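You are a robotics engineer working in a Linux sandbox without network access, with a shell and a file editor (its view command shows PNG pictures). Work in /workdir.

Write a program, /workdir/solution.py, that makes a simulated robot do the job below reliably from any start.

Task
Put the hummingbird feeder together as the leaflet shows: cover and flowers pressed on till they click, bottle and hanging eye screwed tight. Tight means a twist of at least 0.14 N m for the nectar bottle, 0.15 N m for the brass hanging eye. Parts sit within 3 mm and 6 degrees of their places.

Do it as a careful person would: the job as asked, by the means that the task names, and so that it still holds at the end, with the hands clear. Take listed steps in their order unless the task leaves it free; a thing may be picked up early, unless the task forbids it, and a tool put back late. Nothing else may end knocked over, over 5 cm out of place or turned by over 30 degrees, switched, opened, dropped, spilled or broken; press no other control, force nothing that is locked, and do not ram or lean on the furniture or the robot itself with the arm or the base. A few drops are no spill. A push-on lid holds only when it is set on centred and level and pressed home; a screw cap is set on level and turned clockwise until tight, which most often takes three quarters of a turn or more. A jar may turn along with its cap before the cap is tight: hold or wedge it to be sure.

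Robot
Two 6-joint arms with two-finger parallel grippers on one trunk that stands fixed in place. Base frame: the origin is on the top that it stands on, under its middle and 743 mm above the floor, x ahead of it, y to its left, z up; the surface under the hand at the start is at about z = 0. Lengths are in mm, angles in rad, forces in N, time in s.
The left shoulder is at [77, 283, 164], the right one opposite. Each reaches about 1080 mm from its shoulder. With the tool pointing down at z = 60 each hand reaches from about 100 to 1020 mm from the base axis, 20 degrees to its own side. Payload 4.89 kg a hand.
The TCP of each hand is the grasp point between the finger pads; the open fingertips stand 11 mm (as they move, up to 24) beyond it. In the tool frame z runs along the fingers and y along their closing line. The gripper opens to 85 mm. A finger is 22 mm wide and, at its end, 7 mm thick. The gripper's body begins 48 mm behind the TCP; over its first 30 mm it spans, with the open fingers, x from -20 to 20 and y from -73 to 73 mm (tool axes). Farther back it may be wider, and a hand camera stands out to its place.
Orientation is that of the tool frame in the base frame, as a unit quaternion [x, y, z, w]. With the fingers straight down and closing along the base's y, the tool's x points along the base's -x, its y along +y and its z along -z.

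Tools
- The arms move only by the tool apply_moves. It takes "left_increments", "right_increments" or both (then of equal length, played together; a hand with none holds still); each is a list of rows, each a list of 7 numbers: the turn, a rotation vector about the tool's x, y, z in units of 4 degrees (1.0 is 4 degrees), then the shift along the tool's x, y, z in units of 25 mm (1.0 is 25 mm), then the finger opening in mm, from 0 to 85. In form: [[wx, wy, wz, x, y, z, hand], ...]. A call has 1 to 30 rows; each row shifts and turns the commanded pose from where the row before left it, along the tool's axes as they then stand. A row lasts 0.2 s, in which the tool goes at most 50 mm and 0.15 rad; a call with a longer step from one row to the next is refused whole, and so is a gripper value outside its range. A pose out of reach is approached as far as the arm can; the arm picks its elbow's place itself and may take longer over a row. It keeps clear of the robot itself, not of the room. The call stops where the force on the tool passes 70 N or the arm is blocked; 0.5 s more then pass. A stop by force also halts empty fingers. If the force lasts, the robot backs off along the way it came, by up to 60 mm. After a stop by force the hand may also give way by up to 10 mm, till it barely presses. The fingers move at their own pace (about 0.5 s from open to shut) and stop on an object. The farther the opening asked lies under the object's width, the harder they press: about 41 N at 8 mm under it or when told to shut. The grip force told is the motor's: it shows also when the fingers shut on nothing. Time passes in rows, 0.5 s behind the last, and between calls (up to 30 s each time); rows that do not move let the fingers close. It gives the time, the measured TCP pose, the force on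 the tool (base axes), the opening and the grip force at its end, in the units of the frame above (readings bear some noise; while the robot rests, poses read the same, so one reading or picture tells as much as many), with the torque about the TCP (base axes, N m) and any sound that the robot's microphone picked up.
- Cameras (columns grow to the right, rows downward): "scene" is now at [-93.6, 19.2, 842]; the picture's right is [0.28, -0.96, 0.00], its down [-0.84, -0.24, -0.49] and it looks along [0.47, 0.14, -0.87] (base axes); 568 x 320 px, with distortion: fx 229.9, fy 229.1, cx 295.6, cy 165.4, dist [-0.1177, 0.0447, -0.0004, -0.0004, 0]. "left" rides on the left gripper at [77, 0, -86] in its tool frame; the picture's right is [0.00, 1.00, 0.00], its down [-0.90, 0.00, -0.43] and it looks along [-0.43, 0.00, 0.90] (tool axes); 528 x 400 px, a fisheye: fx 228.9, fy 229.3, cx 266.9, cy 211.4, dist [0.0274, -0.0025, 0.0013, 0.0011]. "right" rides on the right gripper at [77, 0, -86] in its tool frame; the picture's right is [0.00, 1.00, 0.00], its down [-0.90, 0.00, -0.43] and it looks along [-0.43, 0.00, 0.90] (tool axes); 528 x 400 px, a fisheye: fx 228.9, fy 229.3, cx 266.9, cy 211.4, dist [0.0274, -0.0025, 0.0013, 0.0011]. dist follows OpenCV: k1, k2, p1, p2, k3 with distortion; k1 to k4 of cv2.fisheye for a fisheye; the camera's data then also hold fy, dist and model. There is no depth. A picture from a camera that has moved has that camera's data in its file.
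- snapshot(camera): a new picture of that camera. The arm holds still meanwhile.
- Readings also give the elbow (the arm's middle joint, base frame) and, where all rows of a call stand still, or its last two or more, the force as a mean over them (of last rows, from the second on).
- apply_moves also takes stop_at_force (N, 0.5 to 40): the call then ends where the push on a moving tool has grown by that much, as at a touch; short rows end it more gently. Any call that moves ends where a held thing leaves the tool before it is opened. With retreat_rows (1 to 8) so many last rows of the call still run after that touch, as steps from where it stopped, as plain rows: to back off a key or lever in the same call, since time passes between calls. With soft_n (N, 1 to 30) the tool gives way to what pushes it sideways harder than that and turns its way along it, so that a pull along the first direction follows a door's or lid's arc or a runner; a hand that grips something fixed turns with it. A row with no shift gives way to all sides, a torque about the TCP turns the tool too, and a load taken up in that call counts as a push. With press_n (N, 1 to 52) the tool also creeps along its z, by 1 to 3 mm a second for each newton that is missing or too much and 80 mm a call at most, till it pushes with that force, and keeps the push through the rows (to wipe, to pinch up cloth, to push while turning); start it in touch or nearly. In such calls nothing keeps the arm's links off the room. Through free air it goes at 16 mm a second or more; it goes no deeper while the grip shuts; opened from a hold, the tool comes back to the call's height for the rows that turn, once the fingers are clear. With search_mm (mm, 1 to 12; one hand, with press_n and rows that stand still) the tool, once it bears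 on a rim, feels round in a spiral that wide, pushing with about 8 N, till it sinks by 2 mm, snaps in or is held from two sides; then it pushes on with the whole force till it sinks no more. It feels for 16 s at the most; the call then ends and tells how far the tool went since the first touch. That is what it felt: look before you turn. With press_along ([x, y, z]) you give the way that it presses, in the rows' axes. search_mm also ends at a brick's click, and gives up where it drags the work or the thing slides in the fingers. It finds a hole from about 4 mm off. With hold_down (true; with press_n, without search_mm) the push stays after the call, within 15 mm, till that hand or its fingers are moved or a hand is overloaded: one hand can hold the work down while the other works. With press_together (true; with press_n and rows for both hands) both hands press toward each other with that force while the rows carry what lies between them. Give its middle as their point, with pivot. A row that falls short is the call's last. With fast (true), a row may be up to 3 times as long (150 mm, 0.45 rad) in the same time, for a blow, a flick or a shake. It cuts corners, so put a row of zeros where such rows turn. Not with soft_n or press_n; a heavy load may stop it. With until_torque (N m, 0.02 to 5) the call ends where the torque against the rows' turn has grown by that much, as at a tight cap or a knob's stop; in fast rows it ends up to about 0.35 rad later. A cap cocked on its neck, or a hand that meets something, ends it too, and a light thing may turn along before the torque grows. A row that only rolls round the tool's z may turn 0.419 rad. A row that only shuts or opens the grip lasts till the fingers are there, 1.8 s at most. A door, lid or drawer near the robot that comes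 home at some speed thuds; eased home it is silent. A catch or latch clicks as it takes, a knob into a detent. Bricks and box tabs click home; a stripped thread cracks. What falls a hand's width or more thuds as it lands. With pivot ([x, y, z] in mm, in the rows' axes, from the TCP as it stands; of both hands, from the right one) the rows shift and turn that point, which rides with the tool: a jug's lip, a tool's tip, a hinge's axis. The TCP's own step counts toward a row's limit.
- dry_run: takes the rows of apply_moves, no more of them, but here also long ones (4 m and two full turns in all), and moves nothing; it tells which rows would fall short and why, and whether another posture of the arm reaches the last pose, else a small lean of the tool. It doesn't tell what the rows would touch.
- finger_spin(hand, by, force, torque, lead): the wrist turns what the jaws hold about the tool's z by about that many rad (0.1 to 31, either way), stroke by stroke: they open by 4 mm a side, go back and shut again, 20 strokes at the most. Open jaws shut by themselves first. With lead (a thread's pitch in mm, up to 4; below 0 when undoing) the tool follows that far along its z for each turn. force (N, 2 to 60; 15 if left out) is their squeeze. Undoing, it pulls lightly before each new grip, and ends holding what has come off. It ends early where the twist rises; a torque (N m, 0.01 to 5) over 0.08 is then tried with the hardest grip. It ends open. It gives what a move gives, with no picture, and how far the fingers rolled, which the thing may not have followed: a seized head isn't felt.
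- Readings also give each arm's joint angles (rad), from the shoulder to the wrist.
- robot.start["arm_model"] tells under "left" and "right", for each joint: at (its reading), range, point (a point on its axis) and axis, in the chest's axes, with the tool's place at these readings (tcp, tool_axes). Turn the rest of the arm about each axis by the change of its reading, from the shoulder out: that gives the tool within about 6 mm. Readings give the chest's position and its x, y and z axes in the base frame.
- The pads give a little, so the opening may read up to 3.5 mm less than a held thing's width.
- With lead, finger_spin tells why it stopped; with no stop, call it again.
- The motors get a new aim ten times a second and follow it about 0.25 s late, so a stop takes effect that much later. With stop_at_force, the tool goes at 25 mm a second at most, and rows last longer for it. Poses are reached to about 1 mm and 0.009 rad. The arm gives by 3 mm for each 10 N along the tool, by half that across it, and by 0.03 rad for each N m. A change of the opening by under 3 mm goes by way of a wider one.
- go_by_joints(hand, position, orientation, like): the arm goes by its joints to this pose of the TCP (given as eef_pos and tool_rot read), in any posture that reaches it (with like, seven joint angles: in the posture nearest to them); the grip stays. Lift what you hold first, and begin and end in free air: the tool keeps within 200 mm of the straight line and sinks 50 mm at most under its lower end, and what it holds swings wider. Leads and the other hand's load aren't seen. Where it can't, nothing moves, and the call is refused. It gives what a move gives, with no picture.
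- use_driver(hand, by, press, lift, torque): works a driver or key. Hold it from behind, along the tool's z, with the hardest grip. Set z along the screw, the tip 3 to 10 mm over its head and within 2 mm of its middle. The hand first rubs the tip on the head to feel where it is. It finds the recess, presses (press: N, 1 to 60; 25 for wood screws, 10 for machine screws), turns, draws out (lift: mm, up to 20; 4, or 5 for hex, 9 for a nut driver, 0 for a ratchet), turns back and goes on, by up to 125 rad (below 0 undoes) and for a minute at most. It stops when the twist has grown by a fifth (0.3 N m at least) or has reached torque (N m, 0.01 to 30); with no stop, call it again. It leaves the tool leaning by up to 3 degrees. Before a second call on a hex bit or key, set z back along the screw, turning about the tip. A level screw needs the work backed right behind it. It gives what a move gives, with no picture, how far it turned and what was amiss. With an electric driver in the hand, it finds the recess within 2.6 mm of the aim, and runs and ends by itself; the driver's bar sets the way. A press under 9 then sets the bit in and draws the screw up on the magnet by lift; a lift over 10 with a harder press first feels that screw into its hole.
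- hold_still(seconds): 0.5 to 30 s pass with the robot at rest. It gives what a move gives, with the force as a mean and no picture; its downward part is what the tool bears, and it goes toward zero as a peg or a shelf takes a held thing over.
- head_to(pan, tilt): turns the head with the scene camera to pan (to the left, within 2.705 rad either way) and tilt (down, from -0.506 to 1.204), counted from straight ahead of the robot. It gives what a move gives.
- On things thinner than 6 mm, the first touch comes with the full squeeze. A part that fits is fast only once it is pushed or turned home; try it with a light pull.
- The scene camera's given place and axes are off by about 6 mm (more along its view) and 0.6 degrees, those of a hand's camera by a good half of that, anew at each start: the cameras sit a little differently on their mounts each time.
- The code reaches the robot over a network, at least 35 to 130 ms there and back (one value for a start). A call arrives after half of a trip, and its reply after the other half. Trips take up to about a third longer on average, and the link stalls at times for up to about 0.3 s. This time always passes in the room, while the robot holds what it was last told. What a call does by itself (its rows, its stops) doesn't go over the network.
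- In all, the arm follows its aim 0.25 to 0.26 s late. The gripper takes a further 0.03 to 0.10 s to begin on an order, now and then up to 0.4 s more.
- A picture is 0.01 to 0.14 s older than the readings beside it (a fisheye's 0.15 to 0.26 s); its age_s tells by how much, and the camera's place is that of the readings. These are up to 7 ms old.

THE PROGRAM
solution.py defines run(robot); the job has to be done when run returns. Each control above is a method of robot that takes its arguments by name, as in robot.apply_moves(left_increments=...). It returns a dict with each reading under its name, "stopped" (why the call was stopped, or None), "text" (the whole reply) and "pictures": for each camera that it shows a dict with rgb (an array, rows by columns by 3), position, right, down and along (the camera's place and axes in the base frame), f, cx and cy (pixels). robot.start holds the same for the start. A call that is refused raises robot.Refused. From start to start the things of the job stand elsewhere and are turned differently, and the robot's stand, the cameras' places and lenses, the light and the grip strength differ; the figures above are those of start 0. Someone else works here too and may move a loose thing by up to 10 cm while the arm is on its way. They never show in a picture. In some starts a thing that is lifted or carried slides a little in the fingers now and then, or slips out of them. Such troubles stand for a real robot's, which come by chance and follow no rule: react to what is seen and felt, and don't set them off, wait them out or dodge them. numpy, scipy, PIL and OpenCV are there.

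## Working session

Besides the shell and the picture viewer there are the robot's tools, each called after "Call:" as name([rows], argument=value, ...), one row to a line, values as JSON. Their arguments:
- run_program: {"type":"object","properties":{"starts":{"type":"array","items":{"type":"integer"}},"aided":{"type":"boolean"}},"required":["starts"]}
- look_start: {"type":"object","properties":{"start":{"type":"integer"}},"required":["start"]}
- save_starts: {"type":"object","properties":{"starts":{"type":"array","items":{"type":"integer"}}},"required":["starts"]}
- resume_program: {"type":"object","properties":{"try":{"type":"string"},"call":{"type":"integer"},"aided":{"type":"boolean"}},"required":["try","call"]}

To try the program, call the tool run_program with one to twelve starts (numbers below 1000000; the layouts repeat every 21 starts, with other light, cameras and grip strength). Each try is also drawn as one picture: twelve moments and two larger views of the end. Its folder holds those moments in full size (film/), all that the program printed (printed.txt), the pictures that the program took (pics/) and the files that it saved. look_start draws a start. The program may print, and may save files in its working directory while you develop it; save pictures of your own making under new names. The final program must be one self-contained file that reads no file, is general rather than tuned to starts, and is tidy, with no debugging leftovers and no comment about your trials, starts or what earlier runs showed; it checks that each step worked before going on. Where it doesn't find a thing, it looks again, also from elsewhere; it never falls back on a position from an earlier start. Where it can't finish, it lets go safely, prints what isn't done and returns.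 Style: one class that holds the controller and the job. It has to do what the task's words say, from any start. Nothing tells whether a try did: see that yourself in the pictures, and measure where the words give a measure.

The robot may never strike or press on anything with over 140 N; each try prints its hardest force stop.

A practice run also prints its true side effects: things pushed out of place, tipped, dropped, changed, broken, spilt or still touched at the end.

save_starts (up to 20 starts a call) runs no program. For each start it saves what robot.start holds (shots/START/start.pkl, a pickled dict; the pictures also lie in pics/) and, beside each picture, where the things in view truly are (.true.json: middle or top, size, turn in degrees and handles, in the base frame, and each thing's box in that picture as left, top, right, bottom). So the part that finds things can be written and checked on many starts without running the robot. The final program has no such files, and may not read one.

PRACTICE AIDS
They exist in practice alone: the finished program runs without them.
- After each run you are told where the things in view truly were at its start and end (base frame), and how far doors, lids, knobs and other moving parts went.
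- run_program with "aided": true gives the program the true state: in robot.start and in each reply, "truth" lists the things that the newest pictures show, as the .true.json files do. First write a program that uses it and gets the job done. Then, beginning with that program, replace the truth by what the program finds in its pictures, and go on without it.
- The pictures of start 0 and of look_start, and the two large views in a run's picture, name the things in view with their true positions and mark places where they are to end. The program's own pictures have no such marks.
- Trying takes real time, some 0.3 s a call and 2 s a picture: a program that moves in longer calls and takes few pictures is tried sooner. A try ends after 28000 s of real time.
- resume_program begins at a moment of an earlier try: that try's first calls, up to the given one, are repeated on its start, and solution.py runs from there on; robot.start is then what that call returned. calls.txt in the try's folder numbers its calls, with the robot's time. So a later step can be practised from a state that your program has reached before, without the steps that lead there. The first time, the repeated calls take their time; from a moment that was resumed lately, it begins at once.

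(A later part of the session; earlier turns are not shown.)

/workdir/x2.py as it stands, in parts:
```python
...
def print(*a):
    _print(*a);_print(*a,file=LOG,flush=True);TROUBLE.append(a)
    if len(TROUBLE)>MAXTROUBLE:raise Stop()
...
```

```bash
cd /workdir; for s in 12 0; do echo == $s; awk '/DROP eye/{c++} c==1' runs/043_start$s/log.txt | head -26 | sed 's/ r[0-9]* c[0-9]*//' | cut -c1-130; done; python3 -c "
exec(open('dev.py').read())
import inspect
s=open('src/e_vision.py').read();i=s.index('def resting');print(s[i:i+900])
s=open('src/d_arm.py').read()+open('src/c_camera.py').read();i=s.index('def hand_balls');print(s[i:i+1000])"
```

```text
== 12
127s p16 DROP eye -0.9
Trying again: the hanging eye slipped out of the fingers
138s p17  rec eye 1 True (496.7 200.7 13.6) tilt105 moved21.3 err(1.7 0.3 -0.1) t104 dyaw-1
141s p18  rec eye 2 True (496.3 200.4 13.6) tilt105 moved0.5 err(1.2 0.0 -0.1) t104 dyaw-1
152s p19  rec eye 3 True (496.3 200.4 13.6) tilt105 moved0.0 err(1.2 0.1 -0.1) t104 dyaw-1
Trying again: the fingers did not shut on the hanging eye
174s p20  rec eye 1 True (476.5 207.3 13.6) tilt105 moved20.9 err(2.1 -0.3 -0.1) t104 dyaw2
181s p21  rec eye 2 True (474.9 207.2 13.6) tilt105 moved1.7 err(1.4 -0.4 -0.1) t104 dyaw5
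192s p22  rec eye 3 True (474.9 207.2 13.6) tilt105 moved0.0 err(1.3 -0.4 -0.1) t104 dyaw5
Trying again: the fingers did not shut on the hanging eye
218s p23  rec eye 1 True (481.1 228.4 13.6) tilt105 moved22.1 err(11.1 25.7 -0.1) t105 dyaw31
225s p24  rec eye 2 True (485.0 237.5 13.6) tilt105 moved9.9 err(0.5 0.1 -0.1) t105 dyaw-0
230s p25  rec eye 3 True (484.8 237.4 13.6) tilt105 moved0.2 err(1.2 0.1 -0.1) t105 dyaw2
Trying again: the fingers did not shut on the hanging eye
250s p26  rec eye 1 True (475.4 263.8 0.0) tilt0 moved28.0 err(3.4 19.8 14.3) t104 dyaw39
254s p27  rec eye 1 True (470.5 265.3 13.6) tilt105 moved5.2 err(1.2 -0.1 -0.1) t104 dyaw-1
262s p28  rec eye 2 True (469.4 266.0 13.6) tilt105 moved1.3 err(0.0 0.5 -0.1) t104 dyaw-1
Trying again: the fingers did not shut on the hanging eye
286s p29  rec eye 1 True (446.7 268.6 13.6) tilt105 moved22.8 err(0.3 0.4 -0.1) t104 dyaw8
291s p30  rec eye 2 False (446.7 268.6 13.6) tilt105 moved0.0 err(0.3 0.4 -0.1) t104 dyaw8
300s p31  rec eye 3 True (455.4 270.3 13.6) tilt105 moved8.8 err(1.9 0.7 -0.1) t104 dyaw-12
306s p32  rec eye 3 False (455.4 270.3 13.6) tilt105 moved0.0 err(1.9 0.7 -0.1) t104 dyaw-12
Trying again: the hanging eye is no longer where it was
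320s p33  feeder True (225.0 137.4) moved1.9 err(0.0 -2.6 0.0) t0 dyaw-0
326s p34  feeder True (222.5 138.8) moved2.9 err(-2.5 -1.2 0.0) t0 dyaw-0
329s p35  feeder True (223.6 140.4) moved1.9 err(-1.4 0.4 0.0) t0 dyaw-0
== 0
577s p58 DROP eye -0.9
Trying again: the hanging eye slipped out of the fingers
588s p59  rec eye 1 True (435.4 332.6 13.6) tilt105 moved24.3 err(0.2 0.2 -0.1) t104 dyaw-1
591s p60  rec eye 2 True (434.5 332.8 13.6) tilt105 moved0.9 err(1.8 0.2 -0.1) t104 dyaw5
599s p61  rec eye 3 True (433.7 332.4 13.6) tilt105 moved0.9 err(-0.3 -0.1 -0.1) t104 dyaw2
603s p62  rec eye 3 True (434.1 332.3 13.6) tilt105 moved0.4 err(0.5 -0.2 -0.1) t104 dyaw3
608s p63  rec eye 3 True (434.0 332.4 13.6) tilt105 moved0.1 err(-0.4 -0.1 -0.1) t104 dyaw1
613s p64  rec eye 3 True (434.4 332.3 13.6) tilt105 moved0.4 err(0.5 -0.2 -0.1) t104 dyaw2
618s p65  rec eye 3 True (434.3 332.3 13.6) tilt105 moved0.1 err(-0.3 -0.1 -0.1) t104 dyaw0
Trying again: the hanging eye does not show clearly
627s p66  rec eye 1 True (435.4 333.0 13.6) tilt105 moved1.3 err(0.6 0.6 -0.1) t104 dyaw-0
631s p67  rec eye 2 True (433.5 332.6 13.6) tilt105 moved1.9 err(0.1 0.0 -0.1) t104 dyaw3
636s p68  rec eye 3 True (433.6 332.6 13.6) tilt105 moved0.1 err(-0.0 0.0 -0.1) t104 dyaw3
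647s p68 GRIP eye right w28.8 lean7 roll0.6 (0.2 0.0 20.1)
649s p69  held eye shift (-0.8 -0.2 1.1) deg (-0.0 -0.0 -0.0) err(-0.6 0.9 -0.6) t104 dyaw3
667s p69   low f2.5 (472.5 -54.5 7.9) stop (0.2 0.4 0.2)
671s p69 PUT eye (472.5 -54.5 7.9) tilt53
675s p70  rec eye 1 True (457.1 -53.0 13.6) tilt105 moved15.4 err(-0.4 -1.0 -0.1) t104 dyaw2
680s p71  rec eye 2 True (457.3 -53.0 13.6) tilt105 moved0.2 err(-0.3 -1.1 -0.1) t104 dyaw2
690s p72  rec eye 3 True (457.2 -53.3 13.6) tilt105 moved0.3 err(-0.3 -1.0 -0.1) t104 dyaw1
Trying again: the fingers did not shut on the hanging eye
712s p73  rec eye 1 True (451.4 -78.8 13.6) tilt105 moved26.2 err(0.3 0.1 -0.1) t104 dyaw-3
717s p74  rec eye 2 True (451.6 -78.6 13.6) tilt105 moved0.3 err(0.5 0.2 -0.1) t104 dyaw-3
731s p75  rec eye 3 True (451.5 -78.6 13.6) tilt105 moved0.1 err(0.5 0.3 -0.1) t104 dyaw-4
741s p75 GRIP eye right w28.0 lean52 roll1.7 (-7.5 0.0 22.0)
743s p76  held eye shift (-3.8 0.1 5.9) deg (-0.0 0.0 0.1) err(2.3 -0.9 -6.4) t103 dyaw-2
def resting(kind, place, tilt, bearing, floor=0.0):
    """Pose of a thing that rests on the floor with its patch over this place and its axis tipped towards a bearing."""
    axes = turn(UP * bearing) @ turn([0, tilt, 0]) @ turn(UP * np.pi / 2)
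    lowest = min((cloud @ axes[2]).min() for _, cloud in solids(kind))
    return frame([*(place[:2] - axes[:2, 2] * SHAPES[kind]["blob"][1]), floor - lowest], axes)


def candidates(kind, views, things, tilt=0.0, floor=0.0, wanted=lambda place: True):
    """Wanted places where the views agree on a thing of this kind at this tilt, the likeliest first, as (score, pose)."""
    colour, _, radius = SHAPES[kind]["blob"]
    height, seeds = patch_of(kind, resting(kind, UP, tilt, 0.0, floor))[2], []
    for seed in np.vstack([blobs(view, colour, height, 0.25 * radius, 1.7 * radius) for view in views]):
        if all(np.linalg.norm(seed - other) > 0.6
def hand_balls(opening):
    """The gripper and its camera as balls (x, y, z, radius) in the tool frame."""
    tip, half = fingertip(opening), opening / 2
    balls = [(0, 0, -68, 22), (0, 0, -100, 40), (80, 0, -97, 20), (55, 0, -112, 15), (-45, 0, -100, 21)]
    for side in (-1, 1):
        balls += [(x, side * (half + 3.5), tip - z, 3.5) for x in (-7.5, 0, 7.5) for z in (3.5, 10)]
        balls += [(x, side * (half + 5), tip - z, 5.5) for x in (-5.5, 5.5) for z in (18, 28)]
        balls += [(0, side * (half + 13), tip - 42, 14), (0, side * (half + 16), tip - 58, 17),
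                  (0, side * (38 + half / 3), -68, 22), (0, side * 30, -75, 24)]
    return np.array(balls, float)


def arm_plane(shoulder, side, position, tool_z):
    """Forward and inward directions of the arm's plane and the direction of the last wrist link."""
    reach = position - TOOL_LENGTH * tool_z - shoulder
    radius = np.maximum(np.hypot(reach[..., 0], reach[..., 1]), WRIST_OFFSET + 1e-3)
    azimuth = n
```

```bash
cd /workdir && head -c 600 runs/043_start12/calls.txt; echo; grep -n -E "^ *(5[5-9]|6[0-9]|7[0-2])\b" runs/043_start12/calls.txt | cut -c1-170; grep -h -E "GRIP eye.* w2|PUT eye|eye turned|did not shut on the hang" runs/043*/log.txt | sed 's/ r[0-9]* c[0-9]*//;s/Trying again: the fingers did not shut.*/X/' | cut -c1-70 | tr '\n' ';'
```

```text
1 3.0 s apply_moves
2 6.0 s apply_moves
3 7.6 s head_to
4 7.7 s snapshot
5 10.8 s head_to
6 10.8 s snapshot
7 13.0 s head_to
8 13.1 s snapshot
9 18.0 s apply_moves
10 18.1 s snapshot
11 20.2 s apply_moves
12 20.3 s snapshot
13 24.6 s apply_moves
14 24.7 s snapshot
15 27.7 s apply_moves
16 27.8 s snapshot
17 30.3 s apply_moves
18 30.4 s snapshot
19 47.0 s apply_moves
20 49.8 s apply_moves
21 49.9 s snapshot
22 53.1 s apply_moves
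23 53.2 s snapshot
24 73.5 s apply_moves
25 78.1 s apply_moves
26 78.2 s snapshot
27 83.4 s apply_moves
28 83.4 s snapshot
29 87.2 s apply_moves
30 87.3 s snapshot
31 9
55:55 154.3 s dry_run
56:56 157.3 s apply_moves
57:57 159.1 s apply_moves
58:58 160.1 s apply_moves
59:59 161.9 s apply_moves
60:60 162.9 s apply_moves
61:61 165.1 s apply_moves
62:62 172.0 s apply_moves
63:63 173.6 s apply_moves
64:64 173.7 s snapshot
65:65 181.2 s apply_moves
66:66 181.2 s snapshot
67:67 188.9 s apply_moves
68:68 192.5 s apply_moves
69:69 192.6 s snapshot
70:70 195.1 s dry_run
71:71 198.1 s apply_moves
72:72 199.9 s apply_moves
647s p68 GRIP eye right w28.8 lean7 roll0.6 (0.2 0.0 20.1);671s p69 PUT eye (472.5 -54.5 7.9) tilt53;X;741s p75 GRIP eye right w28.0 lean52 roll1.7 (-7.5 0.0 22.0);760s p76 PUT eye (454.5 -56.5 0.1) tilt0;797s p79 PUT eye (408.0 -91.0 0.4) tilt0;169s p19 GRIP eye right w28.4 lean7 roll-0.8 (-0.3 0.0 20.8);203s p22 GRIP eye right w28.5 lean7 roll-0.9 (-0.3 0.0 20.6);221s p23 PUT eye (496.1 141.6 8.1) tilt53;X;X;X;X;394s p40 GRIP eye right w27.9 lean52 roll-0.5 (-7.1 0.0 21.7);X;X;X;X;X;X;X;X;841s p77 GRIP eye right w28.1 lean52 roll-1.5 (-7.5 0.0 22.1);859s p78 PUT eye (414.8 249.2 -0.2) tilt0;X;X;991s p89 GRIP eye right w27.8 lean52 roll-2.3 (-7.2 0.0 21.8);1009s p90 PUT eye (403.1 185.9 0.2) tilt0;1046s p93 PUT eye (415.3 29.2 0.6) tilt0;496s p52 PUT eye (442.8 10.8 0.1) tilt0;X;572s p60 GRIP eye right w27.9 lean41 roll-0.4 (6.9 0.0 21.6);Trying again: the hanging eye turned in the fingers;611s p62 PUT eye (443.2 10.9 0.7) tilt0;648s p65 PUT eye (382.8 -9.9 0.7) tilt0;X;275s p27 GRIP eye right w28.1 lean52 roll-0.4 (-7.0 0.0 21.0);300s p28 PUT eye (151.9 167.1 0.4) tilt0;349s p31 PUT eye (518.4 -44.0 0.2) tilt0;X;705s p63 GRIP eye right w28.2 lean30 roll-0.6 (7.0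 0.0 21.5);Trying again: the hanging eye turned in the fingers;727s p64 PUT eye (564.1 -4.9 8.7) tilt30;762s p67 PUT eye (542.0 62.9 2.0) tilt0;X;234s p22 GRIP eye right w28.1 lean52 roll-2.4 (-7.4 0.0 22.5);254s p23 PUT eye (225.3 202.3 -0.5) tilt0;288s p26 PUT eye (509.0 -68.0 0.5) tilt0;
```

```bash
cd /workdir && cat build.sh && wc -l src/* && ls
```

```text
#!/bin/bash
# build.sh [tail.py]: solution.py from src (+ a development tail)
cd /workdir; cat src/*.py > solution.py; for t in "$@"; do cat $t >> solution.py; done
    79 src/a_head.py
   150 src/b_parts.py
    83 src/c_camera.py
   172 src/d_arm.py
   197 src/e_vision.py
    85 src/f_edges.py
   192 src/g1_motion.py
   192 src/g2_seeing.py
   323 src/g3_handling.py
   315 src/g4_job.py
  1788 total
build.sh
col.py
dev.py
drytest.py
e1.py
e10.py
e11.py
e12.py
e13.py
e14.py
e15.py
e2.py
e3.py
e4.py
e5.py
e6.py
e7.py
e8.py
e9.py
ed.py
fake.py
lib.py
meas.py
mont.py
pics
pr.sh
rect.py
runs
shots
show.py
sm.sh
sm2.sh
solution.py
src
start0
t1.py
t10.py
t11.py
t12.py
t13.py
t14.py
t15.py
t16.py
t17.py
t18.py
t19.py
t2.py
t20.py
t21.py
t22.py
t23.py
t24.py
t25.py
t26.py
t27.py
t28.py
t29.py
t3.py
t30.py
t31.py
t32.py
t33.py
t34.py
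t35.py
t36.py
t37.py
t38.py
t39.py
t4.py
t40.py
t41.py
t42.py
t5.py
t6.py
t7.py
t8.py
t9.py
tab.py
v
x1.py
x10.py
x11.py
x12.py
x2.py
x3.py
x4.py
x5.py
x6.py
x7.py
x8.py
x9.py
```

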